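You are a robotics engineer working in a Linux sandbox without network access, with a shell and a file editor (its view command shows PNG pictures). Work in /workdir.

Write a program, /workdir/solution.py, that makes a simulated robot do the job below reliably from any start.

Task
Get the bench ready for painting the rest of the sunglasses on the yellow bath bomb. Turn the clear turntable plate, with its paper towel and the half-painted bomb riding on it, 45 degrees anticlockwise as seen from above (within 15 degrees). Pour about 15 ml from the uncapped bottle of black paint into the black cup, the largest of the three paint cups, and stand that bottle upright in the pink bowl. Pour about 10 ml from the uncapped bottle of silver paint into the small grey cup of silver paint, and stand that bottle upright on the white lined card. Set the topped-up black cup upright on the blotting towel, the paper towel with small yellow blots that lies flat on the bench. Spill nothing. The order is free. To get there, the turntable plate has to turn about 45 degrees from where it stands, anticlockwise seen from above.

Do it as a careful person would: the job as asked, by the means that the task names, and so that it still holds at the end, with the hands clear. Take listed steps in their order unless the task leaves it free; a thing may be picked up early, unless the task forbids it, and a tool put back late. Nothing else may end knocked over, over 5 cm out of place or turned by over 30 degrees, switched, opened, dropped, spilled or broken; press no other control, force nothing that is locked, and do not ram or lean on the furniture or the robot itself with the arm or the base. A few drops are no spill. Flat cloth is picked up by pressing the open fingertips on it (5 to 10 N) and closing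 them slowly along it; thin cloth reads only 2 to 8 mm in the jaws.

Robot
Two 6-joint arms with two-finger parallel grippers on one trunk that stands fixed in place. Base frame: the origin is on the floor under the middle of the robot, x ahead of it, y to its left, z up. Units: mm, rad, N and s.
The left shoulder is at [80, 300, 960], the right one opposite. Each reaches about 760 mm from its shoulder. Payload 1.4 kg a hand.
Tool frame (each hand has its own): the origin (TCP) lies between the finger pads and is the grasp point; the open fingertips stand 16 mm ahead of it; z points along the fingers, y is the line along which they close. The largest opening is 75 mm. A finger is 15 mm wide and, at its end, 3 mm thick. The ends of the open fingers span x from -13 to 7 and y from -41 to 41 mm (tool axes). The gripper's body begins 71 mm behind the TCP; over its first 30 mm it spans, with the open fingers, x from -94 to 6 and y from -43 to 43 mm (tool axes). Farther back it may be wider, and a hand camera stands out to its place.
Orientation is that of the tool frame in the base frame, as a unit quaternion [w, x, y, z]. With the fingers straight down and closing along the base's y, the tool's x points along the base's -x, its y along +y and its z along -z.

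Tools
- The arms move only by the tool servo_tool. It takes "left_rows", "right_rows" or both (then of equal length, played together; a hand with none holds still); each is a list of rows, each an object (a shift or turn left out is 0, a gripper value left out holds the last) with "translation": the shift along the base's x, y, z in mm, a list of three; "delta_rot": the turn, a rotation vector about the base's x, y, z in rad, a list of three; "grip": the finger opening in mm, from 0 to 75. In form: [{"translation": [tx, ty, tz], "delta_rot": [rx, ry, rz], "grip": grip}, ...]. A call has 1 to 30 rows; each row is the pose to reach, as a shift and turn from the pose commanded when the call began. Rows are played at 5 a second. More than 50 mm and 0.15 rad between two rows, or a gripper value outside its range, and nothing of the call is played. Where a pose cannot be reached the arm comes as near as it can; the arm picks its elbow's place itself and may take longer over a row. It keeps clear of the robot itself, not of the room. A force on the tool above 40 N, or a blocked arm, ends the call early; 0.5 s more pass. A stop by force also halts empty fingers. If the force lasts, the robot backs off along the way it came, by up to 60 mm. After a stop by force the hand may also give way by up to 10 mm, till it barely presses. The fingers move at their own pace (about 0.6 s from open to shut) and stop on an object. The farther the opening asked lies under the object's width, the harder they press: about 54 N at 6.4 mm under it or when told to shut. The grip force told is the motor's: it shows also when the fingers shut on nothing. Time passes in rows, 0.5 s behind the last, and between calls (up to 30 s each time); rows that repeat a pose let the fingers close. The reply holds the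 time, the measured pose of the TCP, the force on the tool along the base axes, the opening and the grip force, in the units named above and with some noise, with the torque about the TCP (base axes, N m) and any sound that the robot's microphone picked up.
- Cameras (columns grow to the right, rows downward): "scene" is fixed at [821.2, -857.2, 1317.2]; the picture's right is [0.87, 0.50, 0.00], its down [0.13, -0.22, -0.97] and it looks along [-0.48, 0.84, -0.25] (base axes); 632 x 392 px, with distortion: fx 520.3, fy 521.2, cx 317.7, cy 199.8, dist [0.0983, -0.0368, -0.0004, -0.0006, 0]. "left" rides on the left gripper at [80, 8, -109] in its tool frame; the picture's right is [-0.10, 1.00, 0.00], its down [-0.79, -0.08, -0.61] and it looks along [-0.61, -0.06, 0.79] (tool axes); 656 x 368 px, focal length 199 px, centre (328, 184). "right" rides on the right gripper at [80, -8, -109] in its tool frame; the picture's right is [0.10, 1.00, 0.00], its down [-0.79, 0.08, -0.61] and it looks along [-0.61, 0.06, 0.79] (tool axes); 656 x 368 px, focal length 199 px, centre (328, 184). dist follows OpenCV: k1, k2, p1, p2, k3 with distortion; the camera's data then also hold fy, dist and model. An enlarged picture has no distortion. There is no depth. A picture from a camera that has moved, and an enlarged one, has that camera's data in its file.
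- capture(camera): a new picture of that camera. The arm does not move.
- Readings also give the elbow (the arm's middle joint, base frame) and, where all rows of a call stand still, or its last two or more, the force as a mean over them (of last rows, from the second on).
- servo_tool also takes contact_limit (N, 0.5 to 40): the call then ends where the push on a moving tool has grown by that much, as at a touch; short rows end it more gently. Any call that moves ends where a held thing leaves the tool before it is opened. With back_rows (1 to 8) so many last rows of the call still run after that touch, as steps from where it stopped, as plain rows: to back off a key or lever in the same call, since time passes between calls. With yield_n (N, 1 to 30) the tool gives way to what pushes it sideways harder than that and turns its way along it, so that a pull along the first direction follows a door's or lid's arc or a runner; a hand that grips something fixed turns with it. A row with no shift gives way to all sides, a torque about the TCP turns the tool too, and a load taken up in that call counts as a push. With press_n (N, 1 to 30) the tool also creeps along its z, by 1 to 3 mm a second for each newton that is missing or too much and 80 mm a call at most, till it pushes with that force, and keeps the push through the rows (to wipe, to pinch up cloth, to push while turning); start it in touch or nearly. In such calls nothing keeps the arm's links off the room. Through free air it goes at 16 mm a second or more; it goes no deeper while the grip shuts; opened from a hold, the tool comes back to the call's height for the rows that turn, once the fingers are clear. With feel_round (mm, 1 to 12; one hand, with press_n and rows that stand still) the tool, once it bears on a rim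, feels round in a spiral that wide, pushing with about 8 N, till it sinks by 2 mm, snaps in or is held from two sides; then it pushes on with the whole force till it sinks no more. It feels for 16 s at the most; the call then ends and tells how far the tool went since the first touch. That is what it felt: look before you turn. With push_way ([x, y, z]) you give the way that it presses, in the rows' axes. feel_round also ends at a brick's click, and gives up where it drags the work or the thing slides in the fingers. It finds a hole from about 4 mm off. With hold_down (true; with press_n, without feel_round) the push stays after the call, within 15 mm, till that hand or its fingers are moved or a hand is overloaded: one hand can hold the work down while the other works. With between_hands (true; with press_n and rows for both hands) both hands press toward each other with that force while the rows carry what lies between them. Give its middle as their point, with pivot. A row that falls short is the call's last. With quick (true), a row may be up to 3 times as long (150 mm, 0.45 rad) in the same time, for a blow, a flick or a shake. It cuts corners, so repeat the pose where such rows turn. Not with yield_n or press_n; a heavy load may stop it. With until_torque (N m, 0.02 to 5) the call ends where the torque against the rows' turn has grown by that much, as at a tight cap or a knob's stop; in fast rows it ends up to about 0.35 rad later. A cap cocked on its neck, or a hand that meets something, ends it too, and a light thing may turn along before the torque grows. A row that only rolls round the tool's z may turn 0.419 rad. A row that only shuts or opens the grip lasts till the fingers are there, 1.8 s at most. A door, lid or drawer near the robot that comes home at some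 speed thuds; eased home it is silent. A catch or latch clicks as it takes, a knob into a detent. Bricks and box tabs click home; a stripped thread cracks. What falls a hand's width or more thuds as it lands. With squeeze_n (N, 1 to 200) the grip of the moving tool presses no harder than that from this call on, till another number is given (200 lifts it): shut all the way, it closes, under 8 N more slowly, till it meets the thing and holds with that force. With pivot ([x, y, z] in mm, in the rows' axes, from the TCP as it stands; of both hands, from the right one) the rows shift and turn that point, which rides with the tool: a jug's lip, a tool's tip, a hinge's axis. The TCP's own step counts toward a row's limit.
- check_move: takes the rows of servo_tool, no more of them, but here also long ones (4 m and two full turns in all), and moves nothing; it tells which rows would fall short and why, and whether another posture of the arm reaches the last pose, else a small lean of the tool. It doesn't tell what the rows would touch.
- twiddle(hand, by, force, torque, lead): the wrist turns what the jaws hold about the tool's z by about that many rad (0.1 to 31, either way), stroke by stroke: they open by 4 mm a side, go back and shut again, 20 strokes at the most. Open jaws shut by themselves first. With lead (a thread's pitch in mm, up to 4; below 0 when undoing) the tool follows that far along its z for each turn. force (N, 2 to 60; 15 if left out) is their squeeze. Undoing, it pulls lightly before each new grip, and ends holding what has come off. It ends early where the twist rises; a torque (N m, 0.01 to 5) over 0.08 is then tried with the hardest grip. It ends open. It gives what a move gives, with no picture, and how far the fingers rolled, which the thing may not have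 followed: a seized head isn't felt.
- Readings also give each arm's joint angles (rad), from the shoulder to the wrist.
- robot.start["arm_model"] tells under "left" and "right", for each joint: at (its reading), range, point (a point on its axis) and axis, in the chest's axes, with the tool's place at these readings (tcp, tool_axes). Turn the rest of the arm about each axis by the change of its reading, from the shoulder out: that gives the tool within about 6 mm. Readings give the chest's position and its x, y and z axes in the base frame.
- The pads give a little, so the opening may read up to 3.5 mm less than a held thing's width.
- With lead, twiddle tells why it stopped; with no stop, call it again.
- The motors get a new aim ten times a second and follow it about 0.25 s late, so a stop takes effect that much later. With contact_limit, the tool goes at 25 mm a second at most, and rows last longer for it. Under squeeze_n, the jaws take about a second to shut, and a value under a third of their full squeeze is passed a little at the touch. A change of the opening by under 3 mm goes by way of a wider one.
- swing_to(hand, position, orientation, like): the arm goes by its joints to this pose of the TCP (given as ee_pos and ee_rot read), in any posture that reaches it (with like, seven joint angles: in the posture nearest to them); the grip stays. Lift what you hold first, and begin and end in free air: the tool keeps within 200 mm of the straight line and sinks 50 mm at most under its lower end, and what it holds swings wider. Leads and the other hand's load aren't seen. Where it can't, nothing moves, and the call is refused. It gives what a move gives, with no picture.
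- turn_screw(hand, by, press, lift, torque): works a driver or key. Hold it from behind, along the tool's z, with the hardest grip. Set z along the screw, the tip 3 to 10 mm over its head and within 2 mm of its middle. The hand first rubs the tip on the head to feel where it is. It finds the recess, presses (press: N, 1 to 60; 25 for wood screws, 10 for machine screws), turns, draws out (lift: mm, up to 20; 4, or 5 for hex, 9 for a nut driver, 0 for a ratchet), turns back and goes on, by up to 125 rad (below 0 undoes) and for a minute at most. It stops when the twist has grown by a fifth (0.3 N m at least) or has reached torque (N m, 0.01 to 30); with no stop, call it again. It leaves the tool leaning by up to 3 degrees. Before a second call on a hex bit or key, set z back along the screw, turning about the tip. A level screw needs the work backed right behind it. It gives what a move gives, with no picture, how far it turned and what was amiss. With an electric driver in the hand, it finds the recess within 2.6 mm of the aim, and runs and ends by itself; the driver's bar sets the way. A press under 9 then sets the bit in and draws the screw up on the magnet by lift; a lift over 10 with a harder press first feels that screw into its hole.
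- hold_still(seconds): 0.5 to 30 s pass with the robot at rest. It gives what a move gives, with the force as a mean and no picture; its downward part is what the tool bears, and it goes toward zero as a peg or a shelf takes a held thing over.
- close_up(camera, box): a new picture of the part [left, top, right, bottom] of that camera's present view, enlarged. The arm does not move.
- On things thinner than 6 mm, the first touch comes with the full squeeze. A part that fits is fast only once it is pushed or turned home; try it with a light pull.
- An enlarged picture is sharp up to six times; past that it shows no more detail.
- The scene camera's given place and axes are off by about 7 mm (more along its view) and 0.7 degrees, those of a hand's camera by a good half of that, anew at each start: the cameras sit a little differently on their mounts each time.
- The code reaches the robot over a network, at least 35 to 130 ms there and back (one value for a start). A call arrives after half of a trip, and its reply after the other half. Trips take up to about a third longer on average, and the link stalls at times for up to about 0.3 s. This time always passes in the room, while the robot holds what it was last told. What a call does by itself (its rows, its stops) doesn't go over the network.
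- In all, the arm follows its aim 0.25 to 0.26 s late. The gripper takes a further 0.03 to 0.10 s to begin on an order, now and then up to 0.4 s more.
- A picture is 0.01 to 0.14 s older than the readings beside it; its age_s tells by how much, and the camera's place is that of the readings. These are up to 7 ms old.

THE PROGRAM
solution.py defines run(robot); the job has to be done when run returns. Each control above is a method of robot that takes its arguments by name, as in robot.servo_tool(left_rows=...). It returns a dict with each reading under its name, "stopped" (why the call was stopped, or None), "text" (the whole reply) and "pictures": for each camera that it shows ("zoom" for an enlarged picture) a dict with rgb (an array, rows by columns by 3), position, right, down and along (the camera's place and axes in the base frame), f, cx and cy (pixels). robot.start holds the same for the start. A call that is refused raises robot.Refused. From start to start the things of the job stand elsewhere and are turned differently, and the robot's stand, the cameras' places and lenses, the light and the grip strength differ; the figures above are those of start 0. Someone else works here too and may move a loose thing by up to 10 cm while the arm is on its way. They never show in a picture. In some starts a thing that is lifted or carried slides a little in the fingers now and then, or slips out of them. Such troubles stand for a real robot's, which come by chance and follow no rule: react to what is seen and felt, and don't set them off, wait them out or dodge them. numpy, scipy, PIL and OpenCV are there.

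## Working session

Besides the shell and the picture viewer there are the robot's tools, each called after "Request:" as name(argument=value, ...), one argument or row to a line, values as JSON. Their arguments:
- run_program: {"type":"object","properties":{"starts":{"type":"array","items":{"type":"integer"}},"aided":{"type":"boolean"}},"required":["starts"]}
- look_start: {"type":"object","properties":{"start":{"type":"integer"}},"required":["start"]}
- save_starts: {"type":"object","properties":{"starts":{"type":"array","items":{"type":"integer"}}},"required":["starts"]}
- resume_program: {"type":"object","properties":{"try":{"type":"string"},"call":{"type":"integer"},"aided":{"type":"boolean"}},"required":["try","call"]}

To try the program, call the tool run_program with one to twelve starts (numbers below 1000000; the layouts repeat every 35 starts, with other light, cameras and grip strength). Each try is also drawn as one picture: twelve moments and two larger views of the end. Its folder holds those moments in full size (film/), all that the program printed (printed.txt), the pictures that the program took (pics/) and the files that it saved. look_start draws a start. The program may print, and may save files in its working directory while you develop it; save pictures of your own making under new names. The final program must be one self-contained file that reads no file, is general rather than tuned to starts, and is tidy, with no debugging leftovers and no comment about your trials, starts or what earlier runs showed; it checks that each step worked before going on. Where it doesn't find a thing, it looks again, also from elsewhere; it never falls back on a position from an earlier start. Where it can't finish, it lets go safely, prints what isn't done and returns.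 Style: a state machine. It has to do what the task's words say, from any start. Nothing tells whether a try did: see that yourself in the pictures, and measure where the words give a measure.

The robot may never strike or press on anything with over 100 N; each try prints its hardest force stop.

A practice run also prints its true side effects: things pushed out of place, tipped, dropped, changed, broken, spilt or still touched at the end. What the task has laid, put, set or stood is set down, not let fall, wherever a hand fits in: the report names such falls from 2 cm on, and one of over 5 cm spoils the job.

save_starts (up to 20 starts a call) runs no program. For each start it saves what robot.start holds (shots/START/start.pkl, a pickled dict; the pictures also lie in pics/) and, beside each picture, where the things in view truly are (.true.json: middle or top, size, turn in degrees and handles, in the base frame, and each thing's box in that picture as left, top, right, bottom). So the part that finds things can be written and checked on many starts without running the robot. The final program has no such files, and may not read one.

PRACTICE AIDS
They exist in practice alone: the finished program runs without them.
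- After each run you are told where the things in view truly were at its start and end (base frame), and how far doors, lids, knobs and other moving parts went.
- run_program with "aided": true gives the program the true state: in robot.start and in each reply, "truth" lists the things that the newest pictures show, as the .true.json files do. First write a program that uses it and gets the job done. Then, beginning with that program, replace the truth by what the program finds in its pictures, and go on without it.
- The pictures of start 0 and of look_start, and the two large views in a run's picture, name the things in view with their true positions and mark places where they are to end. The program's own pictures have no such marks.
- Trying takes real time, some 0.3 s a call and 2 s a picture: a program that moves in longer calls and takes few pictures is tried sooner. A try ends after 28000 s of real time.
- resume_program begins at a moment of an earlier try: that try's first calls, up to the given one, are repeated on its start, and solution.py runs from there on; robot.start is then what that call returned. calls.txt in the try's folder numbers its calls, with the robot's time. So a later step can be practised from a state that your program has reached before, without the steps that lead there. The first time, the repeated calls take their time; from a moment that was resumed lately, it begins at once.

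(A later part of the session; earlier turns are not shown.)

```bash
cd /workdir; cat src/p4*.py src/p5*.py
```

```text
# ---------------------------------------------------------------- planning

LEAST_GAP, LEAST_ROOM = 3.0, 0.05
# A pace is a speed, and how far the tool goes before its readings are looked at again.
FAST, LOADED, STEADY, SLOW, GENTLE = (190, 950), (130, 650), (90, 450), (30, 150), (60, 11)
HEADINGS = np.arange(0, 360, 10) * DEG
PARKED = np.array([0.0, -0.45, 0.05, -0.15, 0.0, 0.0])
LIP = np.array([10.0, 0.0, 103.0])
LIP_OVER_RIM, LIP_BEFORE_MIDDLE = 22.0, 8.0
FIRST_TILT, SAFE_TILT, MOST_TILT = 40 * DEG, 75 * DEG, 94 * DEG
PLATE_SIDE, PLATE_TOP, PLATE_RUN_UP = 76.0, 20.0, 10.0
PLATE_PUSHED_AT = np.array([-50.0, PLATE_SIDE + 5, 15.0])


def pointing(heading, pitch):
    """Tool poses with the fingers along a heading, pitched down from level, closing level."""
    return turn("z", heading) @ turn("y", pitch - np.pi / 2) @ FINGERS_DOWN


def side_grips(pitches, heights):
    """Tool poses in a round thing's own frame."""
    pitch, height = combinations(pitches, heights)
    return shift(0, 0, height) @ pointing(0, pitch * DEG)


@dataclass
class Handling:
    """How a kind of thing is gripped. The way in is a series of shifts from the grip, in the thing's frame.
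    The leans are those at which it can be carried, the edges those by which it is followed in the fingers."""
    grips: np.ndarray
    way_in: np.ndarray
    pace: tuple
    lift: float
    opening: float
    squeeze: float
    leans: tuple
    edges: callable


HANDLING = {BOTTLE: Handling(side_grips([26, 30, 36, 43, 50], [50, 54, 58]), shift([-60, -30, 0], 0, [78, 39, 0]),
                             STEADY, lift=75.0, opening=66.0, squeeze=50.0, leans=(0, 20, 40), edges=ring_edges),
            BLACK_CUP: Handling(side_grips([38, 40, 43, 47, 52, 60, 70], [26]), shift([-55, -40, 0], 0, [65, 2, 0]),
                                GENTLE, lift=35.0, opening=OPEN, squeeze=20.0, leans=(0,), edges=low_edges)}
BOMB = Shape(wall=((50, 0), (50, 55)))
STREAM = Shape(wall=((13, 0), (13, LIP_OVER_RIM + 4)))


def pouring_pose(cup, heading, spin, tilt):
    """A bottle's poses over the cup, tilted toward a heading, and spun about its own axis."""
    height = cup.shape.height + LIP_OVER_RIM + 125 * np.maximum(np.cos(tilt) - np.cos(78 * DEG), 0)
    return (shift(*cup.place) @ turn("z", heading) @ shift(-LIP_BEFORE_MIDDLE, 0, height)
            @ turn("y", tilt) @ shift(*-LIP) @ turn("z", spin))


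def pushing_pose(plate, turned, orientation, clear=0.0):
    """Tool poses with the shut fingertips at the bare side of the plate, or clear of it, once it has turned so far."""
    tip = carry(plate.pose @ turn("z", turned) @ shift(0, clear, 0), PLATE_PUSHED_AT[None])[..., 0, :]
    return shift(*np.moveaxis(tip, -1, 0)) @ orientation @ shift(-1, 0, -14)


def strain(margin, least):
    """A cost that grows as a margin shrinks, and has no bound below the least margin."""
    return np.where(margin > least, 4 * least / np.maximum(margin, least), np.inf)


def look_up(table, *indices):
    return ndimage.map_coordinates(table, indices, order=1, mode="nearest")


def apart(balls, others):
    """The least gap between sets of balls and one other set."""
    gap = np.full(balls.shape[:-2], np.inf)
    for other in others:
        gap = np.minimum(gap, (norm(balls[..., :3] - other[:3]) - balls[..., 3]).min(-1) - other[3])
    return gap


def coarse(balls):
    """Fewer and larger balls that fill the same space."""
    balls = balls.reshape(-1, 4)
    balls = balls[np.argsort(-balls[:, 3])]
    return balls[np.unique(balls[:, :3] // 25, axis=0, return_index=True)[1]] + [0, 0, 0, 12]


def rising(arm, pose, height, inward):
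    """Postures from the pose up toward a height, and by a share of that toward the shoulder, while in reach."""
    rise = max(height - pose[2, 3], 0)
    way = (arm.base - pose)[:2, 3]
    first = shift(0, 0, min(rise, 20)) @ pose
    q = arm.solve(straight(pose, first, shift(*way / norm(way) * inward * max(rise - 20, 0), rise) @ pose))
    room = arm.room(q)
    return q[np.logical_and.accumulate(room >= min(room[0], LEAST_ROOM))]


class Planner:
    """Knows what stands on the bench, and picks the ways of working that leave the most room."""

    def __init__(self, things, clutter):
        self.things = things
        self.clutter = (ndimage.distance_transform_edt(~clutter) - 0.5) * CLUTTER_GRID.cell

    def gap(self, balls, things):
        """The least gap between each set of balls and the given things or the clutter."""
        centres = balls[..., :3]
        cells = (centres - [*CLUTTER_GRID.low, BENCH]) / CLUTTER_GRID.cell
        distance = look_up(self.clutter, *np.moveaxis(cells, -1, 0))
        for thing in things:
            if thing.shape.wall:
                local = centres - thing.place
                distance = np.minimum(distance, look_up(thing.shape.distances, local[..., 2], norm(local[..., :2])))
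        return (distance - balls[..., 3]).min(-1)

    def others(self, *left_out):
        return [thing for thing in self.things if thing not in left_out]

    def cost(self, arm, q, opening, things):
        """The cost of each of several series of postures."""
        cost = strain(arm.room(q).min(-1), LEAST_ROOM)
        possible = np.flatnonzero(np.isfinite(cost))
        for some in np.array_split(possible, len(possible) * q.shape[1] // 3000 + 1):
            if len(some):
                balls = arm.balls(q[some], opening)
                over_bench = (balls[..., 2] - 1.25 * balls[..., 3]).min(-1) - BENCH
                cost[some] += strain(np.minimum(self.gap(balls, things), 1.5 * over_bench).min(-1), LEAST_GAP)
        return cost

    def costs(self, arm, series, grips, opening, things):
        """The costs, by grip and series, of leading a thing through several series of poses."""
        return np.array([self.cost(arm, arm.solve(series @ grip), opening, things) for grip in grips])

    def stands(self, arm, thing, grips, spots, extra=0.0):
        """For each grip, the least cost of taking or leaving the thing at one of the spots, and its pose."""
        spot, heading = combinations(np.arange(len(spots)), HEADINGS)
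        poses = shift(*np.transpose(spots))[spot] @ turn("z", heading)
        handling = HANDLING[thing.shape]
        way = np.concatenate([straight(*handling.way_in, spacing=50), shift(0, 0, [handling.lift])])
        costs = self.costs(arm, poses[:, None] @ way, grips, handling.opening, self.others(thing))
        sights = np.linspace((poses @ grips[:, None] @ arm.mount)[..., :3, 3], poses[:, :3, 3] + 20 * UP, 8, axis=-2)
        hidden = self.gap(np.insert(sights, 3, 8.0, -1), self.others(thing)) < 0
        costs += 2 * hidden + grips[:, 2, 3:] / 12 + np.broadcast_to(extra, len(spots))[spot]
        return costs.min(1), poses[costs.argmin(1)]

    def pours(self, arm, bottle, cup, grips):
        """For each grip, the least cost of pouring into the cup, and the heading and spin for it."""
        heading, spin = combinations(HEADINGS, HEADINGS)
        tilts = np.linspace(FIRST_TILT, MOST_TILT, 5)
        series = pouring_pose(cup, heading[:, None], spin[:, None], tilts)
        stream = Thing("stream", STREAM, shift(0, 0, cup.shape.height) @ cup.pose)
        costs = self.costs(arm, series, grips, 2 * BOTTLE.radius, self.others(bottle) + [stream])
        balls = carry_balls(series[spin == 0], BOTTLE.balls)
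        costs += np.repeat(strain(self.gap(balls, self.others(bottle, cup)).min(-1), 2 * LEAST_GAP), len(HEADINGS))
        return costs.min(1), np.c_[heading, spin][costs.argmin(1)]

    def pushes(self, arm, plate, angle):
        """The least cost of pushing the plate round by the angle, and the tool's orientation for it."""
        heading, pitch, roll = combinations(np.arange(-90, -6, 7.5) * DEG, np.r_[22:40:2, 40:71:6] * DEG,
                                            np.arange(-105, 106, 15) * DEG)
        orientations = pointing(heading + yaw(plate.pose), pitch) @ turn("z", roll)
        turned = np.linspace(0, angle, 4)
        series = pushing_pose(plate, turned, orientations[:, None])
        ends = shift(0, 0, 50) @ pushing_pose(plate, turned[[0, -1]], orientations[:, None], PLATE_RUN_UP)
        cost = self.cost(arm, arm.solve(np.concatenate([series, ends], 1)), 0.0,
                         self.others(plate) + [Thing("bomb", BOMB, plate.pose)])
        _, y, z, radius = carry_balls(np.linalg.inv(plate.pose @ turn("z", turned)) @ series,
                                      np.concatenate(finger_balls(0.0))).T
        on_towel = (np.minimum(PLATE_SIDE - y, PLATE_TOP + 6 - z) + radius).max((0, 1))
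        cost += 2 * np.maximum(on_towel - 2, 0)
        return cost.min(), orientations[cost.argmin()]

    def free_spots(self, thing, goal=None):
        """Spots for the thing to stand on, well inside a goal or else round its old place, and a cost for each."""
        if goal is None:
            x, y = combinations(*[np.linspace(-75, 75, 7)] * 2)
            spots = thing.place + np.c_[x, y, 0 * x]
        elif goal.shape is BLOTTER:
            x, y = combinations(*(np.linspace(-1, 1, count) * (side / 2 - thing.shape.radius - 2)
                                  for side, count in zip(goal.shape.sides, (13, 5))))
            spots = carry(goal.pose, np.c_[x, y, np.full(len(x), goal.shape.floor)])
        else:
            return [goal.place + goal.shape.floor * UP], 0.0
        gap = self.gap(carry_balls(shift(*spots.T), thing.shape.balls), self.others(thing))
        return spots, strain(gap, LEAST_GAP) + 2 * np.hypot(x / x.max(), y / y.max())

    def route(self, arm, goal, other):
        """Postures that take the arm over everything to the goal posture. A load leans no more than at the ends."""
        paths = []
        for height, inward in [(BENCH, 0)] + list(itertools.product((990, 1030, 1070, 1110, 1150), (0, 0.7))):
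            first, last = (rising(arm, pose, height, inward) for pose in (arm.pose, arm.tool(goal)))
            for via in ([], [PARKED]) if arm.load is None else ([],):
                across = joint_line(first[-1], *via, last[-1])
                if arm.load:
                    held = arm.tool(across) @ arm.hold
                    held = levelled(held, np.linspace(*lean(held[[0, -1]]), len(held)))
                    across = arm.solve(held @ np.linalg.inv(arm.hold))
                paths.append(np.concatenate([first, across, last[::-1]]))
        costs = [self.route_cost(arm, path, coarse(other.bulk(other.joints))) for path in paths]
        if not np.isfinite(min(costs)):
            raise NoRoom(f"no clear way was found for the {arm.hand} arm")
        return paths[np.argmin(costs)]

    def route_cost(self, arm, path, other_arm):
        """Margins count in full only away from the path's two ends, which are given."""
        tools = arm.tool(path)
        steps = step_between(tools[:-1], tools[1:])
        along = np.r_[0, np.cumsum(norm(steps[:, :3]) + 100 * norm(steps[:, 3:]))]
        inside = np.minimum(along, along[-1] - along)
        balls = arm.bulk(path)
        lowest = (balls[..., 2] - balls[..., 3]).min(-1) - BENCH
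        gap = np.min([self.gap(balls, self.others(arm.load)), lowest, apart(balls, other_arm)], 0)
        room = arm.room(path)
        ends = [0, -1]
        if gap.min() < min(LEAST_GAP, gap[ends].min() - 1) or room.min() < min(0, room[ends].min() - 0.01):
            return np.inf
        aside = np.minimum(*(norm(tools[:, :2, 3] - tools[k, :2, 3]) for k in ends))
        tight = np.maximum(np.minimum(30, 0.4 * inside) - gap, 0).max()
        low = np.maximum(np.minimum(BOTTLE.height + 12, 3 * aside) - lowest, 0).max()
        return tight + 0.2 * low + along[-1] / 100

    def lookouts(self, arm, thing, near):
        """Postures from which the arm's camera looks down at the thing, past the hand and its load.
        The first is the best, and near the given one; the later ones look from elsewhere and from farther off."""
        heading, nod, distance, column, row = combinations(
            HEADINGS, HANDLING[arm.load.shape].leans if arm.load else (0, 20, 40, 60),
            (170, 210, 270, 350, 450), (-0.6, 0.6) if arm.load else (-0.6, 0, 0.6), (-0.55, -0.25))
        grip = np.linalg.inv(arm.hold) if arm.load else pointing(0, 50 * DEG)
        cameras = turn("z", heading) @ turn("y", nod * DEG) @ grip @ arm.mount
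        ways = np.einsum("nij,nj->ni", cameras[:, :3, :3], np.c_[column, row, np.ones(len(row))])
        ways /= norm(ways)[:, None]
        points = carry(thing.pose, thing.shape.marks[0].points[::2])
        cameras[:, :3, 3] = points.mean(0) - distance[:, None] * ways
        q = arm.solve(cameras @ np.linalg.inv(arm.mount))
        cost = (strain(arm.room(q), LEAST_ROOM) + np.abs(np.arcsin(-ways[:, 2]) / DEG - 52) / 8
                + 3 * np.abs(np.log(distance / (130 + 2.5 * thing.shape.radius))) + norm(q - near))
        q, eyes, distance, cost = (values[np.isfinite(cost)] for values in (q, cameras[:, :3, 3], distance, cost))
        balls = arm.bulk(q)
        lowest = (balls[:, 3:, 2] - balls[:, 3:, 3]).min(1) - BENCH
        sights = points[:, None] + (eyes[:, None] - points)[:, :, None] * np.linspace(0.05, 0.6, 12)[:, None]
        hidden = self.gap(np.insert(sights, 3, 3.0, -1), self.others(thing, arm.load)) < 0
        cost += strain(np.minimum(self.gap(balls, self.others(arm.load)), lowest), 4 * LEAST_GAP)
        cost += np.maximum(BOTTLE.height + 12 - lowest, 0) / 20 + 8 * hidden.mean(1)
        while np.isfinite(cost).any():
            yield q[cost.argmin()]
            cost = np.where(norm(eyes - eyes[cost.argmin()]) < 120, np.inf, cost - distance / 150)


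# ---------------------------------------------------------------- driving an arm

FINGERTIP = np.array([6.5, 0.0, 16.5])
FINGERTIP_BOX = [235, 110, 421, 214]
JOINT_FRICTION = np.array([3.0, 8.0, 6.0, 5.0, 6.0, 4.5]) / 1000


class Link:
    """The robot, and its newest readings."""

    def __init__(self, robot):
        self.robot, self.reply = robot, robot.start

    def play(self, aims, **options):
        """Leads each arm through its list of aims."""
        self.reply = self.robot.servo_tool(**{arm.hand + "_rows": arm.rows(own) for arm, own in aims.items()}, **options)
        for arm, own in aims.items():
            arm.aim = arm.read_pose if self.reply["stopped"] else own[-1]
        if self.reply["stopped"]:
            raise Trouble(f"a move was stopped: {self.reply['stopped']}")

    def wait(self, seconds):
        self.reply = self.robot.hold_still(seconds=seconds)

    def picture(self, camera):
        return self.robot.capture(camera=camera)["pictures"][camera]

    def enlarged(self, camera, box):
        return self.robot.close_up(camera=camera, box=box)["pictures"]["zoom"]


class Arm:
    """One arm. Its joints and poses are the true ones: readings plus what the pictures have shown."""

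    def __init__(self, link, hand):
        self.link, self.hand = link, hand
        self.base = self.read_base = shift(60, 300 * HANDS[hand], 960)
        self.offset = self.usual_offset = np.zeros(6)
        self.drive = self.sag = np.zeros(6)
        self.aim = self.read_pose
        self.mount = np.linalg.inv(self.aim) @ camera_pose(link.reply["pictures"][hand])
        self.opening = OPEN
        self.load = None
        self.hold = None

    @property
    def read_joints(self):
        return joints_of(self.hand, self.link.reply)

    @property
    def read_pose(self):
        return tool_pose(self.read_base, self.read_joints)

    @property
    def joints(self):
        return self.read_joints + self.offset

    @property
    def pose(self):
        return self.tool(self.joints)

    @property
    def width(self):
        return self.link.reply[self.hand + "_width"]

    def is_holding(self):
        return self.opening == 0 and self.width > 12

    def holds_well(self):
        """Whether the fingers are still near where the load is meant to be gripped."""
        return norm((HANDLING[self.load.shape].grips - np.linalg.inv(self.hold))[:, :3, 3]).min() < 9

    def tool(self, q):
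        return tool_pose(self.base, q)

    def solve(self, poses):
        return solve_joints(self.base, poses)

    def room(self, q):
        return joint_room(q - self.offset)

    def parts(self):
        return arm_parts(self.base, self.joints, self.width, self.mount)

    def balls(self, q, opening):
        return np.concatenate(arm_parts(self.base, q, opening, self.mount), -2)

    def bulk(self, q):
        """The balls of the arm with its fingers as they are, and of its load."""
        if self.load is None:
            return self.balls(q, max(self.opening, self.width))
        return np.concatenate([self.balls(q, self.width), carry_balls(self.tool(q) @ self.hold, self.load.shape.balls)], -2)

    def rows(self, aims):
        return [{"translation": step[:3].tolist(), "delta_rot": step[3:].tolist(), "grip": float(self.opening)}
                for step in step_between(self.aim, np.array(aims))]

    def send(self, aims, **options):
        self.link.play({self: aims}, **options)

    def paced(self, path, pace):
        """Splits a path of postures into calls, each of which sets off and ends softly."""
        speed, stride = pace
        tools = self.tool(path)
        steps = step_between(tools[:-1], tools[1:])
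        effort = np.max([norm(steps[:, :3]), 290 * norm(steps[:, 3:]),
                         220 * np.abs(np.diff(path, axis=0)).max(1)], 0)
        along = np.r_[0, np.cumsum(effort + 1e-6)]
        calls = int(along[-1] / stride) + 1
        rows = np.arange(int(5 * along[-1] / calls / speed) + 4)
        shares = np.minimum(np.minimum(rows, rows[::-1]) + 0.5, 3)
        done = (np.arange(calls)[:, None] + np.cumsum(shares) / shares.sum()) / calls
        return np.stack([np.interp(done * along[-1], along, q) for q in path.T], -1)

    def aims(self, postures):
        """Aims for the postures. Each joint is led by as much as its friction and the load keep it back."""
        leads = []
        for change in np.diff(postures, axis=0, prepend=[self.joints]):
            self.drive = np.clip(self.drive + change / 0.005, -1, 1)
            leads.append(JOINT_FRICTION * self.drive + self.sag)
        return list(tool_pose(self.read_base, postures - self.offset + leads))

    def follow(self, path, pace):
        for postures in self.paced(path, pace):
            aims = self.aims(postures)
            self.send(aims + aims[-1:])
            self.sag = np.clip(self.sag + 0.7 * (postures[-1] - self.joints), -0.025, 0.025)

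    def move(self, *poses, pace=STEADY):
        """Moves the tool along straight lines."""
        self.follow(self.solve(straight(self.pose, *poses)), pace)

    def settle(self, goal, within=1.3):
        """Brings the tool closely to a goal that is near."""
        for _ in range(3):
            miss = step_between(self.pose, goal)
            if norm(miss[:3]) > within or norm(miss[3:]) > 0.6 * DEG * within:
                self.move(goal, pace=GENTLE)

    def grip(self, opening, **options):
        self.opening = opening
        self.send([self.aim] * 3, **options)

    def saw_from(self, camera):
        """Takes over the camera pose that a located picture has shown."""
        def misfit(extra):
            miss = step_between(self.tool(self.read_joints + self.usual_offset + extra),
                                camera @ np.linalg.inv(self.mount))
            return np.r_[miss[:3] / 0.15, miss[3:] / (0.08 * DEG), extra / (0.6 * DEG)]
        self.offset = self.usual_offset + least_squares(misfit, np.zeros(6)).x


def follow_together(arms, paths):
    """Plays a path with each arm at the same time."""
    for calls in itertools.zip_longest(*(arm.paced(path, FAST) for arm, path in zip(arms, paths))):
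        calls = [[arm.aim] if postures is None else arm.aims(postures) for arm, postures in zip(arms, calls)]
        count = max(map(len, calls)) + 1
        arms[0].link.play({arm: aims + aims[-1:] * (count - len(aims)) for arm, aims in zip(arms, calls)})


def fingertips_in_camera(views, opening):
    """Rays to the two fingertips and how far these are apart, from close-ups against the bench."""
    grey = blur(np.max([view.rgb.mean(-1) for view in views], 0).astype(np.float32), 1.0)
    dark = grey < (np.percentile(grey, 60) + np.percentile(grey[-20:], 10)) / 2
    labels, count = ndimage.label(dark)
    if count < 2:
        raise Trouble("the fingertips do not show in the hand's camera")
    tips = []
    for finger in 1 + np.argsort(-np.bincount(labels.ravel())[1:])[:2]:
        pixels = np.argwhere(labels == finger)[:, ::-1]
        top = pixels[:, 1].min()
        tips.append([pixels[pixels[:, 1] <= top + 4, 0].mean(), top])
    return views[0].rays(np.array(tips)), opening + 3.3


def mount_from_tips(rotation, rays, apart):
    """The camera's pose in the tool, given its turn and the rays to the two fingertips."""
    ways = rays @ rotation.T
    ways /= norm(ways[:, ::2])[:, None]
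    mount = shift(*(FINGERTIP - ways.mean(0) * apart / abs(ways[0, 1] - ways[1, 1])))
    mount[:3, :3] = rotation
    return mount


# How far these may be off: an arm's joints, its camera's turn, its base's place and turn.
ARM_SPREAD = np.repeat([2.5 * DEG, 0.35 * DEG, 8.0, 1 * DEG], [6, 3, 3, 3])


def calibrate(arms, tips, shots, views):
    """Fits each arm's joint offsets, camera mount and base to the registered views, and these to scale."""
    middle = np.array([550.0, 0.0, BENCH])

    def in_base(x, pose):
        out = turn("z", x[0] * DEG) @ shift(*-middle) @ pose
        out[:3, 3] = middle + (1 + x[1] / 100) * out[:3, 3] + [10 * x[2], 10 * x[3], 0]
        return out

    def builds(x):
        for arm, tip, error in zip(arms, tips, x[4:].reshape(len(arms), -1) * ARM_SPREAD):
            turned = nudge(arm.mount, np.r_[0, 0, 0, error[6:9]])
            yield error[:6], mount_from_tips(turned[:3, :3], *tip), nudge(arm.read_base, error[9:])

    def misfit(x):
        out = [x[4:]]
        for (offset, mount, base), taken in zip(builds(x), shots):
            readings, poses = zip(*((q, in_base(x, view.pose)) for q, view in taken if view.located))
            miss = step_between(tool_pose(base, readings + offset) @ mount, np.array(poses))
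            out.append((miss / np.repeat([0.6, 0.15 * DEG], 3)).ravel())
        return np.concatenate(out)

    if min(sum(view.located for _, view in taken) for taken in shots) < 4:
        raise Trouble("too few pictures show the bench top")
    fit = least_squares(misfit, np.zeros(4 + len(arms) * len(ARM_SPREAD)), loss="soft_l1", f_scale=3.0)
    for arm, (offset, mount, base) in zip(arms, list(builds(fit.x))):
        arm.offset = arm.usual_offset = offset
        arm.mount, arm.base = mount, base
    for view in views:
        view.pose = view.expected = in_base(fit.x, view.pose) if view.located else view.expected
```

```bash
cd /workdir; cat src/p6*.py
```

```text
# ---------------------------------------------------------------- keeping track of the bench

SURVEY = np.array([[0.0, 0.05, -0.35, -0.1, 0.0, 0.0], [0.45, 0.42, -0.6, -0.1, -0.6, 1.7],
                   [-0.2, 0.5, -0.7, -0.1, -0.6, 2.0], [0.0, 0.75, -1.05, -0.4, -0.1, 1.2],
                   [-0.5, 0.2, -0.45, -0.1, 0.0, 0.3], [0.5, 0.45, -0.8, -0.1, 0.0, -0.5],
                   [0.2, 0.5, -0.7, -0.1, 0.6, -2.0], [-0.45, 0.42, -0.6, -0.1, 0.6, -1.7]])
# Name, shape, and how far ahead it is looked for.
SOUGHT = [("turntable", TURNTABLE, 900), ("blotting towel", BLOTTER, 900), ("pink bowl", BOWL, 690),
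          ("card", CARD, 690), ("black cup", BLACK_CUP, 690), ("silver cup", SILVER_CUP, 690),
          ("black bottle", BOTTLE, 690), ("silver bottle", BOTTLE, 690), ("lid", LID, 690), ("other lid", LID, 690)]
LEAST_LIKENESS, LEAST_AGREEMENT, LEAST_FIT, GOOD_FIT = 0.35, 0.42, 0.5, 0.7
FARTHEST_MOVE = 130.0
MOST_LOOKS = 5


class Bench:
    """The robot's two arms, its cameras, and what these have shown of the bench."""

    def __init__(self, robot):
        self.link = Link(robot)
        self.arms = [Arm(self.link, hand) for hand in HANDS]
        self.things = {}
        self.doubted = []
        self.watchful = True
        self.map = self.scene_pose = self.planner = None

    def other(self, arm):
        return self.arms[1 - self.arms.index(arm)]

    def standing(self, *left_out):
        return self.planner.others(*left_out, *(arm.load for arm in self.arms))

    def go(self, arm, posture):
        arm.follow(self.planner.route(arm, posture, self.other(arm)), LOADED if arm.load else FAST)

    def park(self, arm):
        if np.abs(arm.joints - PARKED).max() > 0.1:
            self.go(arm, PARKED)

    def survey(self, swing):
        """Maps the bench top and calibrates the arms, from postures swung aside so far. Returns the views taken."""
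        arms = self.arms
        follow_together(arms, [arm.solve(straight(arm.pose, shift(0, 0, max(1030 - arm.pose[2, 3], 0)) @ arm.pose))
                               for arm in arms])
        shots, close_ups, readings = [[], []], [[], []], {}
        for k, posture in enumerate(SURVEY + [swing, 0, 0, 0, 0, 0]):
            follow_together(arms, [joint_line(arm.joints, posture) for arm in arms])
            views = [View(self.link.picture(camera)) for camera in [*HANDS] + ["scene"] * (k == 0)]
            readings.update((view, [arm.read_joints for arm in arms]) for view in views)
            for arm, view, taken, enlarged in zip(arms, views, shots, close_ups):
                taken.append((arm.read_joints, view))
                if k in (1, 2, 6):
                    enlarged.append(View(self.link.enlarged(arm.hand, FINGERTIP_BOX)))
        follow_together(arms, [joint_line(arm.joints, PARKED) for arm in arms])
        views = list(readings)
        register(views)
        calibrate(arms, [fingertips_in_camera(v, arm.width) for v, arm in zip(close_ups, arms)], shots, views)
        self.scene_pose = views[2].pose
        views = [view for view in views if view.located]
        for view in views:
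            for arm, q in zip(arms, readings[view]):
                for part in arm_parts(arm.base, q + arm.offset, arm.width, arm.mount):
                    view.hide(part)
        self.map = BenchMap(views)
        return views

    def find_things(self, views):
        found = {}
        for name, shape, ahead in SOUGHT:
            pose, fit = search(shape, views, (300, -780), (ahead, 680), found.values())
            if fit > LEAST_LIKENESS:
                found[name] = Thing(name, shape, refine(shape, views, pose)[0])
            elif shape is not LID:
                raise Trouble(f"the {name} was not found")
        black, silver = found["black bottle"], found["silver bottle"]
        if paint_darkness(black, views) < paint_darkness(silver, views):
            black.pose, silver.pose = silver.pose, black.pose
        self.things = found
        self.planner = Planner(list(found.values()), find_clutter(views, found.values()))

    def hide_arms(self, view):
        for arm in self.arms:
            for part in arm.parts():
                view.hide(part)
            if arm.load:
                view.cover(view.free, carry(arm.pose @ arm.hold, arm.load.shape.skin()))

    def doubt(self, thing):
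        if thing not in self.doubted and not thing.lost:
            self.doubted.append(thing)

    def view(self, arm=None):
        """A picture from the arm's camera, or else the scene camera, placed on the map.
        It corrects the arm's pose, and casts doubt on things whose place it shows bare."""
        view = View(self.link.picture(arm.hand if arm else "scene"), arm.pose @ arm.mount if arm else self.scene_pose)
        self.hide_arms(view)
        self.map.locate(view)
        if view.located:
            if arm:
                arm.saw_from(view.pose)
            for thing in self.standing():
                from_above = view.eye[2] - BENCH > max(120, 0.25 * norm(view.eye - thing.place))
                if from_above and bare_share(thing, view) > thing.shape.most_bare + 0.15 * thing.false_alarms:
                    self.doubt(thing)
        return view

    def watch(self, *arms):
        """Makes sure through the given cameras that nothing has moved. Returns the last view."""
        views = [self.view(arm) for arm in arms]
        if self.doubted and self.watchful:
            raise Moved(f"the {self.doubted[0].name} does not show where it was")
        return views[-1]

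    def watch_all(self):
        self.watch(None, *self.arms)

    def close_up(self, arm, view, points):
        """An enlarged picture of the points, from where the arm has just taken the view."""
        pixels = view.project(points)
        low, high = pixels.min(0), pixels.max(0)
        size = np.clip(1.25 * ((high - low) / view.size).max(), 1 / 6, 1) * view.size
        corner = np.clip((low + high - size) / 2, 0, view.size - size)
        box = np.r_[corner, corner + size].round().astype(int).tolist()
        close = View(self.link.enlarged(arm.hand, box), view.pose)
        close.bench_tone = view.bench_tone
        self.hide_arms(close)
        return close

    def looks(self, arm, thing, near):
        """Looks for the thing from one lookout after another, and yields the close-ups in which it is found."""
        views = []
        for posture in itertools.islice(self.planner.lookouts(arm, thing, near), MOST_LOOKS):
            try:
                self.go(arm, posture)
            except NoRoom:
                continue
            view = self.view(arm)
            if not view.located:
                continue
            views.append(view)
            taken = [other for other in self.standing(thing)
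                     if not (other.shape.floor or thing.shape.floor or other in self.doubted)]
            pose, fit = search(thing.shape, views, thing.place[:2] - FARTHEST_MOVE, thing.place[:2] + FARTHEST_MOVE,
                               taken, thing.place[2])
            close = self.close_up(arm, view, carry(pose, thing.shape.skin()))
            pose, agreement = refine(thing.shape, [close], pose)
            if fit > LEAST_LIKENESS and agreement > LEAST_AGREEMENT:
                if thing in self.doubted:
                    self.doubted.remove(thing)
                    thing.false_alarms += norm(pose[:2, 3] - thing.place[:2]) < 4
                thing.pose, thing.lost = pose, False
                yield close

    def inspect(self, arm, thing, near=None):
        """Finds the thing anew."""
        if next(self.looks(arm, thing, arm.joints if near is None else near), None) is None:
            thing.lost = True
            self.doubted = [other for other in self.doubted if other is not thing]
            raise Trouble(f"the {thing.name} was not found standing")

    def gauge(self, arm, cup, near):
        """Finds the cup anew, and returns how much paint it holds."""
        for close in self.looks(arm, cup, near):
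            level = paint_level(cup, close)
            if level:
                return millilitres(cup, level)
        raise Trouble(f"the paint in the {cup.name} could not be seen")

    def fit_near(self, arm, thing, pose, edges, spread):
        """Fits a thing that the arm's camera shows near by, by the given kind of edges."""
        view = self.watch(arm)
        points, normals = edges(thing.shape, (np.linalg.inv(pose) @ view.pose)[:3, 3])
        close = self.close_up(arm, view, carry(pose, np.r_[points + 0.5 * spread[2] * UP, points - 2 * spread[2] * UP]))
        close.free[:] = 1
        close.cover(close.free, carry(view.pose @ np.linalg.inv(arm.mount), PALM_FACE))
        for other in self.standing(thing):
            if other.shape.wall and norm(other.place - view.eye) < norm(carry(pose, points).mean(0) - view.eye):
                close.cover(close.free, carry(other.pose, other.shape.skin()))
        return fit_edges((points, normals), close, pose, spread)

    def sight(self, arm, thing):
        """Corrects the place of a thing that stands right before the fingers."""
        pose, fit = self.fit_near(arm, thing, thing.pose, side_edges, STANDING)
        if fit < LEAST_FIT or norm((pose - thing.pose)[:2, 3]) > 8:
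            self.doubt(thing)
            raise Moved(f"the {thing.name} does not show before the fingers")
        thing.pose[:2, 3] = pose[:2, 3]

    def check_load(self, arm):
        """Looks at how the load sits in the fingers. If it has slid far, the plan no longer holds."""
        if not arm.is_holding():
            raise Trouble(f"the {arm.load.name} is not in the fingers")
        shape, held = arm.load.shape, arm.pose @ arm.hold
        pose, fit = self.fit_near(arm, arm.load, held, HANDLING[shape].edges, HELD)
        waist = shift(0, 0, 0.7 * shape.height)
        change = step_between(np.eye(4), np.linalg.inv(held @ waist) @ pose @ waist)
        slide = np.abs(change / [4, 3, 1.5, 3 * DEG, DEG, DEG]).max()
        if fit > GOOD_FIT and slide > 1:
            arm.hold = np.linalg.inv(arm.pose) @ pose
            if slide > 3:
                raise Moved(f"the {arm.load.name} has slid in the fingers")
```

```bash
cd /workdir; cat src/p7*.py; cat dev/ed.py dev/trace.py dev/rec.py
```

```text
# ---------------------------------------------------------------- the job

PLATE_TURN, PLATE_SLACK = 45 * DEG, 9 * DEG
POUR_ONSET, ML_A_RADIAN, MOST_MORE_TILT = 82.4 * DEG, 2.75 / DEG, 1.4 * DEG
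PORTION, ML_SLACK, POUR_SECONDS = 0.7, 1.5, 4.0
SURVEY_SWINGS = (0.0, 0.2, -0.2)
MOST_TROUBLES, MOST_STEPS = 6, 80


class State(enum.Enum):
    SURVEY, CHOOSE, TURN, PICK, POUR, PLACE, PUT_BACK, RECOVER, FINISH = range(9)


@dataclass(eq=False)
class Dose:
    """Paint to be poured, in portions that each aim a little short of what is missing."""
    cup: Thing
    wanted: float
    before: float = None
    poured: float = 0.0
    portions: int = 0
    last_tilt: float = POUR_ONSET
    last_hold: np.ndarray = None

    @property
    def done(self):
        return self.poured > self.wanted - ML_SLACK

    def next_tilt(self, hold):
        """A bottle that has slid since the last portion may have been tilted less than was thought."""
        more = max(PORTION, 0.25 * self.portions) * (self.wanted - self.poured) / ML_A_RADIAN
        if not self.portions:
            return POUR_ONSET + more
        likely = np.inf if hold is self.last_hold else POUR_ONSET + self.poured / ML_A_RADIAN
        return min(self.last_tilt, likely) + min(more, MOST_MORE_TILT)

    def note(self, in_cup):
        if not self.portions:
            self.before = in_cup
        self.poured = in_cup - self.before


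@dataclass(eq=False)
class Errand:
    """A thing to be stood on its goal, after its dose is poured, and after the dose that it waits for."""
    thing: Thing
    goal: Thing
    dose: Dose = None
    waits_for: Dose = None
    troubles: float = 0.0

    @property
    def ready(self):
        return self.waits_for is None or self.waits_for.done

    def undone(self):
        left = []
        if self.dose and not self.dose.done:
            left.append(f"the {self.dose.cup.name} has had {self.dose.poured:.0f} of {self.dose.wanted:.0f} ml")
        offset = carry(np.linalg.inv(self.goal.pose), self.thing.place[None])[0, :2]
        sides = self.goal.shape.sides
        on_goal = all(np.abs(offset) < np.array(sides) / 2 - self.thing.shape.wall[0][0]) if sides else norm(offset) < 20
        if self.thing.lost or not on_goal:
            left.append(f"the {self.thing.name} does not stand on the {self.goal.name}")
        return left


class PlateErrand:
    def __init__(self, plate):
        self.thing, self.wanted, self.troubles = plate, yaw(plate.pose) + PLATE_TURN, 0.0

    @property
    def missing(self):
        return wrapped(self.wanted - yaw(self.thing.pose))

    @property
    def ready(self):
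        return self.missing > 0

    def undone(self):
        if -1.5 * PLATE_SLACK < self.missing < PLATE_SLACK:
            return []
        return [f"the plate has turned by {(PLATE_TURN - self.missing) / DEG:.0f} degrees"]


def cheapest(options, what):
    """The option with the least cost, which stands first in each, without that cost."""
    cost, *choice = min(options, key=lambda option: option[0])
    if not np.isfinite(cost):
        raise NoRoom(f"there is no room to {what}")
    return choice


class Job:
    """The state machine. Each state has a method of its name, which returns the next state."""

    def __init__(self, robot):
        self.bench = Bench(robot)
        self.troubles = (Trouble, robot.Refused)
        self.errands = []
        self.errand = self.arm = None
        self.surveys = 0

    def run(self):
        state = State.SURVEY
        for _ in range(MOST_STEPS):
            if state is State.FINISH:
                break
            try:
                state = getattr(self, state.name.lower())()
            except self.troubles as trouble:
                print(f"{state.name}: {trouble}")
                state = self.after(trouble, state)
        self.finish()

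    def after(self, trouble, state):
        if state is State.SURVEY:
            return State.SURVEY if self.surveys < len(SURVEY_SWINGS) else State.FINISH
        self.errand.troubles += 0.4 if isinstance(trouble, Moved) else 1
        if self.errand.troubles > 2 * MOST_TROUBLES:
            return State.FINISH
        cramped = isinstance(trouble, NoRoom) and self.arm.load and state in (State.POUR, State.PLACE)
        return State.PUT_BACK if cramped else State.RECOVER

    def use(self, arm):
        self.bench.park(self.bench.other(arm))
        self.arm = arm

    def survey(self):
        self.surveys += 1
        self.bench.find_things(self.bench.survey(SURVEY_SWINGS[self.surveys - 1]))
        things = self.bench.things
        black_paint = Dose(things["black cup"], 15.0)
        self.errands = [PlateErrand(things["turntable"]),
                        Errand(things["silver bottle"], things["card"], Dose(things["silver cup"], 10.0)),
                        Errand(things["black bottle"], things["pink bowl"], black_paint),
                        Errand(things["black cup"], things["blotting towel"], waits_for=black_paint)]
        self.errand, self.arm = self.errands[0], self.bench.arms[0]
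        return State.CHOOSE

    def choose(self):
        self.bench.park(self.arm)
        self.bench.watch_all()
        left = [e for e in self.errands if e.undone() and e.ready and e.troubles < MOST_TROUBLES]
        if not left:
            return State.FINISH
        self.errand = min(left, key=lambda errand: errand.troubles // 2)
        return State.TURN if isinstance(self.errand, PlateErrand) else State.PICK

    def turn(self):
        """Pushes the plate round by its bare side, with the fingers shut."""
        bench, plate, angle = self.bench, self.errand.thing, self.errand.missing
        orientation, arm = cheapest([(*bench.planner.pushes(arm, plate, angle), arm) for arm in bench.arms],
                                    "push the plate")
        self.use(arm)
        arc = pushing_pose(plate, np.linspace(0, angle, 12), orientation)
        before, after = pushing_pose(plate, [0, angle], orientation, PLATE_RUN_UP)
        arm.grip(0.0, squeeze_n=20.0)
        bench.go(arm, arm.solve(shift(0, 0, 50) @ before))
        bench.watch(arm)
        arm.move(shift(0, 0, 12) @ before, pace=GENTLE)
        bench.watch(arm)
        arm.move(before, pace=GENTLE)
        arm.settle(before, within=2.5)
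        arm.move(*arc, pace=SLOW)
        bench.view(arm)
        arm.move(after, shift(0, 0, 10) @ after, pace=GENTLE)
        arm.move(shift(0, 0, 50) @ after)
        plate.pose = plate.pose @ turn("z", angle)
        pivot = plate.place
        bench.inspect(arm, plate)
        plate.pose[:3, 3] = pivot
        if self.errand.undone():
            raise Trouble(self.errand.undone()[0])
        return State.CHOOSE

    def ways_to_pick(self, arm):
        """For each grip, the cost of the whole errand, the arm, the grip, and the thing's pose for it."""
        planner, thing, dose = self.bench.planner, self.errand.thing, self.errand.dose
        grips = HANDLING[thing.shape].grips
        costs, poses = planner.stands(arm, thing, grips, [thing.place])
        costs += planner.stands(arm, thing, grips, *planner.free_spots(thing, self.errand.goal))[0]
        possible = np.isfinite(costs)
        if dose and not dose.done and possible.any():
            costs[possible] += planner.pours(arm, thing, dose.cup, grips[possible])[0]
        return list(zip(costs, itertools.repeat(arm), grips, poses))

    def pick(self):
        bench, thing = self.bench, self.errand.thing
        handling = HANDLING[thing.shape]
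        if thing.lost:
            bench.inspect(self.arm, thing)
        arm, grip, thing.pose = cheapest(sum(map(self.ways_to_pick, bench.arms), []), f"handle the {thing.name}")
        self.use(arm)
        arm.grip(handling.opening)
        bench.go(arm, arm.solve(thing.pose @ handling.way_in[0] @ grip))
        bench.sight(arm, thing)
        for way, pace in zip(handling.way_in[1:], (STEADY, handling.pace)):
            arm.move(thing.pose @ way @ grip, pace=pace)
            bench.sight(arm, thing)
            arm.settle(thing.pose @ way @ grip)
        arm.load, arm.hold = thing, np.linalg.inv(grip)
        arm.grip(0.0, squeeze_n=handling.squeeze)
        bench.view(arm)
        arm.hold = np.linalg.inv(arm.pose) @ thing.pose
        arm.hold[1, 3] = 0
        arm.move(shift(0, 0, 15) @ arm.pose, pace=GENTLE)
        bench.check_load(arm)
        return self.with_load()

    def with_load(self):
        if self.errand.troubles >= MOST_TROUBLES or not self.arm.holds_well():
            return State.PUT_BACK
        return State.POUR if self.errand.dose and not self.errand.dose.done else State.PLACE

    def way_to_pour(self):
        """The best way to pour with the bottle as it is held: a function from tilts to tool poses."""
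        arm, cup = self.arm, self.errand.dose.cup
        (heading, spin), = cheapest(zip(*self.bench.planner.pours(arm, arm.load, cup, [np.linalg.inv(arm.hold)])),
                                    f"pour into the {cup.name}")
        return lambda tilt: pouring_pose(cup, heading, spin, tilt) @ np.linalg.inv(arm.hold)

    def pour(self):
        """Measures the paint in the cup, and pours one more portion if that is too little."""
        bench, arm, dose = self.bench, self.arm, self.errand.dose
        dose.note(bench.gauge(arm, dose.cup, arm.solve(self.way_to_pour()(FIRST_TILT))))
        if dose.done:
            return State.PLACE
        tool_at = self.way_to_pour()

        def tilt_to(angle, pace):
            arm.move(*tool_at(np.linspace(lean(arm.pose @ arm.hold), angle, 9)[1:]), pace=pace)

        bench.go(arm, arm.solve(tool_at(FIRST_TILT)))
        bench.check_load(arm)
        tilt = dose.next_tilt(arm.hold)
        if tilt > MOST_TILT:
            raise Trouble(f"too little paint comes out of the {arm.load.name}")
        arm.settle(tool_at(FIRST_TILT), within=6.0)
        try:
            tilt_to(SAFE_TILT, STEADY)
            bench.watch_all()
            dose.portions += 1
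            dose.last_tilt, dose.last_hold = tilt, arm.hold
            tilt_to(tilt, GENTLE)
            bench.link.wait(POUR_SECONDS)
            dose.last_tilt = lean(arm.pose @ arm.hold)
        finally:
            tilt_to(FIRST_TILT, STEADY)
        return State.POUR

    def way_to_stand(self, goal=None):
        """The best pose in which to let go of the load: upright, or if there is no room for that, nearly."""
        planner, arm, thing = self.bench.planner, self.arm, self.arm.load
        for tips in np.array([[0, 0], [4, -4], [8, -8]]) * DEG:
            tipped = shift(0, 0, thing.shape.wall[0][0] * tips[0]) @ turn("y", np.unique(tips))
            costs, poses = planner.stands(arm, thing, tipped @ np.linalg.inv(arm.hold), *planner.free_spots(thing, goal))
            if np.isfinite(costs).any():
                return (poses @ tipped)[costs.argmin()]
        raise NoRoom(f"there is no room to set down the {thing.name}")

    def place(self):
        arm, goal = self.arm, self.errand.goal
        self.bench.inspect(arm, goal, arm.solve(shift(0, 0, 100) @ self.way_to_stand(goal) @ np.linalg.inv(arm.hold)))
        self.set_down(self.way_to_stand(goal))
        if self.errand.undone():
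            raise Trouble(self.errand.undone()[0])
        return State.CHOOSE

    def put_back(self):
        try:
            pose = self.way_to_stand()
        except NoRoom:
            pose = self.arm.load.pose
        self.set_down(pose)
        return State.CHOOSE

    def set_down(self, pose):
        """Stands the load at the pose, lets go, and looks whether it stands."""
        bench, arm, thing = self.bench, self.arm, self.arm.load
        handling = HANDLING[thing.shape]

        def tool_at(height):
            return shift(0, 0, height) @ pose @ np.linalg.inv(arm.hold)

        bench.go(arm, arm.solve(tool_at(handling.lift)))
        bench.watch(None, bench.other(arm))
        bench.check_load(arm)
        arm.move(tool_at(18))
        bench.check_load(arm)
        arm.settle(tool_at(8), within=2.0)
        for _ in range(2):
            if arm.pose[2, 3] > tool_at(-1)[2, 3]:
                arm.move(tool_at(-2.5), pace=GENTLE)
        arm.grip(handling.opening)
        arm.load = None
        thing.pose = shift(0, 0, -thing.shape.wall[0][0] * lean(pose)) @ levelled(pose)
        grip = np.linalg.inv(thing.pose) @ arm.pose
        arm.move(thing.pose @ handling.way_in[1] @ grip, pace=handling.pace)
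        arm.move(thing.pose @ handling.way_in[0] @ grip)
        bench.inspect(arm, thing)

    def recover(self):
        """Takes stock after a trouble: what is still held, and where the doubted things are."""
        bench, arm = self.bench, self.arm
        arm.grip(arm.opening)
        if arm.load and not arm.is_holding():
            arm.load.pose = shift(*(arm.pose @ arm.hold)[:2, 3], BENCH)
            bench.doubt(arm.load)
            arm.load = None
            arm.grip(OPEN)
        for thing in list(bench.doubted):
            if arm.load is None:
                self.use(min(bench.arms, key=lambda arm: norm(arm.base[:3, 3] - thing.place)))
            bench.inspect(self.arm, thing)
        return self.with_load() if arm.load else State.CHOOSE

    def finish(self):
        """Sets down whatever is still held, takes the hand away, and tells what is left undone."""
        if not self.errands:
            print("Not done: nothing was touched, as the bench could not be made out.")
            return
        self.bench.watchful = False
        for step in [self.put_back] * bool(self.arm.load) + [lambda: self.bench.park(self.arm)]:
            try:
                step()
            except self.troubles as trouble:
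                print(f"FINISH: {trouble}")
                if self.arm.load:
                    break
        left = [line for errand in self.errands for line in errand.undone()]
        print("Not done: " + "; ".join(left) + "." if left else "The bench is ready for painting.")


def run(robot):
    Job(robot).run()
import os;os.chdir('/workdir/src')
def F(f): import glob;return glob.glob(f+'*')[0]
def sub(f,a,b,n=1):
    f=F(f);s=open(f).read();assert s.count(a)>=1,(f,a);open(f,'w').write(s.replace(a,b) if n==0 else s.replace(a,b,n))
def between(f,a,z,b):
    f=F(f);s=open(f).read();i=s.index(a);j=s.index(z,i) if z else len(s);open(f,'w').write(s[:i]+b+s[j:])

# ---- dev tracing
np.set_printoptions(precision=1,suppress=True,linewidth=220)
_TR=[];_D=[]
_TN={'turntable':'turntable plate','blotting towel':'blotting paper towel','pink bowl':'pink weighing bowl','card':'batch card','black cup':'black paint cup','silver cup':'silver paint cup','black bottle':'black paint bottle','silver bottle':'silver paint bottle'}
def _t(*a):
    c=[l[2]['clock'] for l in ROBOT.log[-8:] if 'clock' in l[2]]
    _TR.append('%d %s '%(len(ROBOT.log)-1,c[-1] if c else '')+' '.join('%.2f'%x if isinstance(x,(float,np.floating)) else str(x) for x in a))
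def _tru(name):
    t=ROBOT.__dict__.get('truth',{}).get(_TN.get(name))
    return '' if not t else 'TRUE %s %s'%(t['centre'],t.get('now',t.get('tilt')))
def _wrap(owner,name,after,before=None):
    f=owner[name] if isinstance(owner,dict) else getattr(owner,name)
    def g(*a,**k):
        b=before(*a,**k) if before else None
        r=f(*a,**k)
        if after: after(r,*a,**k) if b is None else after(r,b,*a,**k)
        return r
    owner.__setitem__(name,g) if isinstance(owner,dict) else setattr(owner,name,g)
def _keep(tag,B,arm,v):
    _D.append(dict(tag=tag,call=len(ROBOT.log)-1,hand=arm and arm.hand,f=v.f,centre=v.centre,pose=v.pose,expected=v.expected,located=v.located,bench_tone=v.bench_tone,free=np.packbits(v.free>.99),
      tool=arm and arm.pose,hold=arm and arm.hold,load=arm and arm.load and arm.load.name,width=arm and arm.width,mount=arm and arm.mount,things={n:t.pose.copy() for n,t in B.things.items()},held=[a.load.name for a in B.arms if a.load],truth=dict(ROBOT.__dict__.get('truth',{}))))
def _view(v,B,arm=None):
    _keep('view',B,arm,v)
    _t('view',arm and arm.hand,v.located,step_between(v.expected,v.pose)/[1,1,1,DEG,DEG,DEG],{t.name:round(float(s),2) for t in B.standing() for s in [bare_share(t,v)] if s>.1 and v.located} or '',
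       *(['held',carry(arm.pose@arm.hold,[[0,0,arm.load.shape.height/2]])[0],lean(arm.pose@arm.hold)/DEG,_tru(arm.load.name),'w',arm.width] if arm and arm.load else []))
_wrap(Bench,'view',_view)
_wrap(Bench,'close_up',lambda v,B,arm,*a:_keep('close',B,arm,v))
_G=globals()
_wrap(_G,'search',lambda r,*a,**k:_t('  search',r[0][:2,3],yaw(r[0])/DEG,r[1]))
_wrap(_G,'refine',lambda r,*a,**k:_t('  refine',r[0][:2,3],yaw(r[0])/DEG,r[1]))
_wrap(_G,'fit_edges',lambda r,s,v,p,sp,*a:_t('  edges','held' if sp is HELD else 'stand',step_between(np.eye(4),np.linalg.inv(p)@r[0])/[1,1,1,DEG,DEG,DEG],r[1]))
_wrap(_G,'paint_level',lambda r,c,*a:_t('  level',r,'ml',millilitres(c,r or 0)))
_wrap(Dose,'note',lambda r,d,x:(_t('DOSE',d.cup.name,d.poured,'at',(d.last_tilt or 0)/DEG,'next',d.next_tilt(d.last_hold)/DEG),d.poured and print('dose',round(d.poured,1),round(d.last_tilt/DEG,1),end='; ')))
def _moved(r,a,*P,pace=STEADY):
    _t('  move',pace[0],step_between(a.pose,P[-1])/[1,1,1,DEG,DEG,DEG],'sag',(a.sag*1e3).round().astype(int))
_wrap(Arm,'move',_moved)
_M=[]
_wrap(Arm,'send',lambda r,a,*x,**k:_M.append((len(ROBOT.log)-1,a.hand,a.pose,a.hold if a.load else None,a.load and a.load.name)))
_wrap(Arm,'settle',lambda r,b,a,g,**k:_t('  settle',b[0]/[1,1,1,DEG,DEG,DEG],'->',step_between(a.pose,g)/[1,1,1,DEG,DEG,DEG]),lambda a,g,**k:[step_between(a.pose,g)])
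_wrap(Arm,'grip',lambda r,a,o,**k:_t('  grip',o,'w',a.width,'f',a.link.reply[a.hand+'_gripper_force'],'z',a.pose[2,3]))
_wrap(Bench,'inspect',lambda r,B,a,t,*x:_t('INSPECTED',t.name,t.place,yaw(t.pose)/DEG,_tru(t.name)))
_wrap(Bench,'go',lambda r,B,a,q:_t('  went',a.hand,a.pose[:3,3],np.round(q,2).tolist()))
for _s in State:
    _wrap(Job,_s.name.lower(),None,lambda j,_s=_s:_t('==',_s.name,j.errand and j.errand.thing.name))
_wrap(Job,'after',None,lambda j,t,*a:_t('!!',repr(t)))
def run(robot):
    j=Job(robot)
    try: j.run()
    finally:
        import pickle
        open('trace.txt','w').write('\n'.join(_TR)+'\n')
        B=j.bench;pickle.dump((_D,B.map and B.map.texture,B.planner and B.planner.clutter<0,[(a.base,a.usual_offset,a.mount) for a in B.arms],_M),open('D.pkl','wb'))
        print('clock',B.link.reply['clock'],'pics',len(_D))

# ---- dev recorder
import pickle as _pk, traceback as _tb, time as _tm
_run = run; _T0 = _tm.time()
class _Rec:
    def __init__(s, robot):
        s._r = robot; s.start = robot.start; s.Refused = robot.Refused; s.log = [('start', {}, s._slim(robot.start))]
    def _slim(s, r):
        r = dict(r); r['pictures'] = {c: {k: v for k, v in p.items() if k != 'rgb'} for c, p in r.get('pictures', {}).items()}
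        return r
    def __getattr__(s, name):
        f = getattr(s._r, name)
        def call(**kw):
            if len(s.log) > 900 or _tm.time() - _T0 > 4200: raise RuntimeError('watchdog')
            r = f(**kw); s.log.append((name, kw, s._slim(r)))
            if 'truth' in r and r['truth']: s.truth = {**s.__dict__.get('truth', {}), **{t['name']: t for t in r['truth']}}
            return r
        return call
def run(robot):
    global ROBOT
    ROBOT = r = _Rec(robot); t = _tm.time()
    try: _run(r)
    except Exception: open('tb.txt','w').write(_tb.format_exc()); print(_tb.format_exc()[-200:])
    finally:
        _pk.dump(r.log, open('log.pkl', 'wb')); print('real s', round(_tm.time() - t), 'cpu', round(_tm.process_time()))
```

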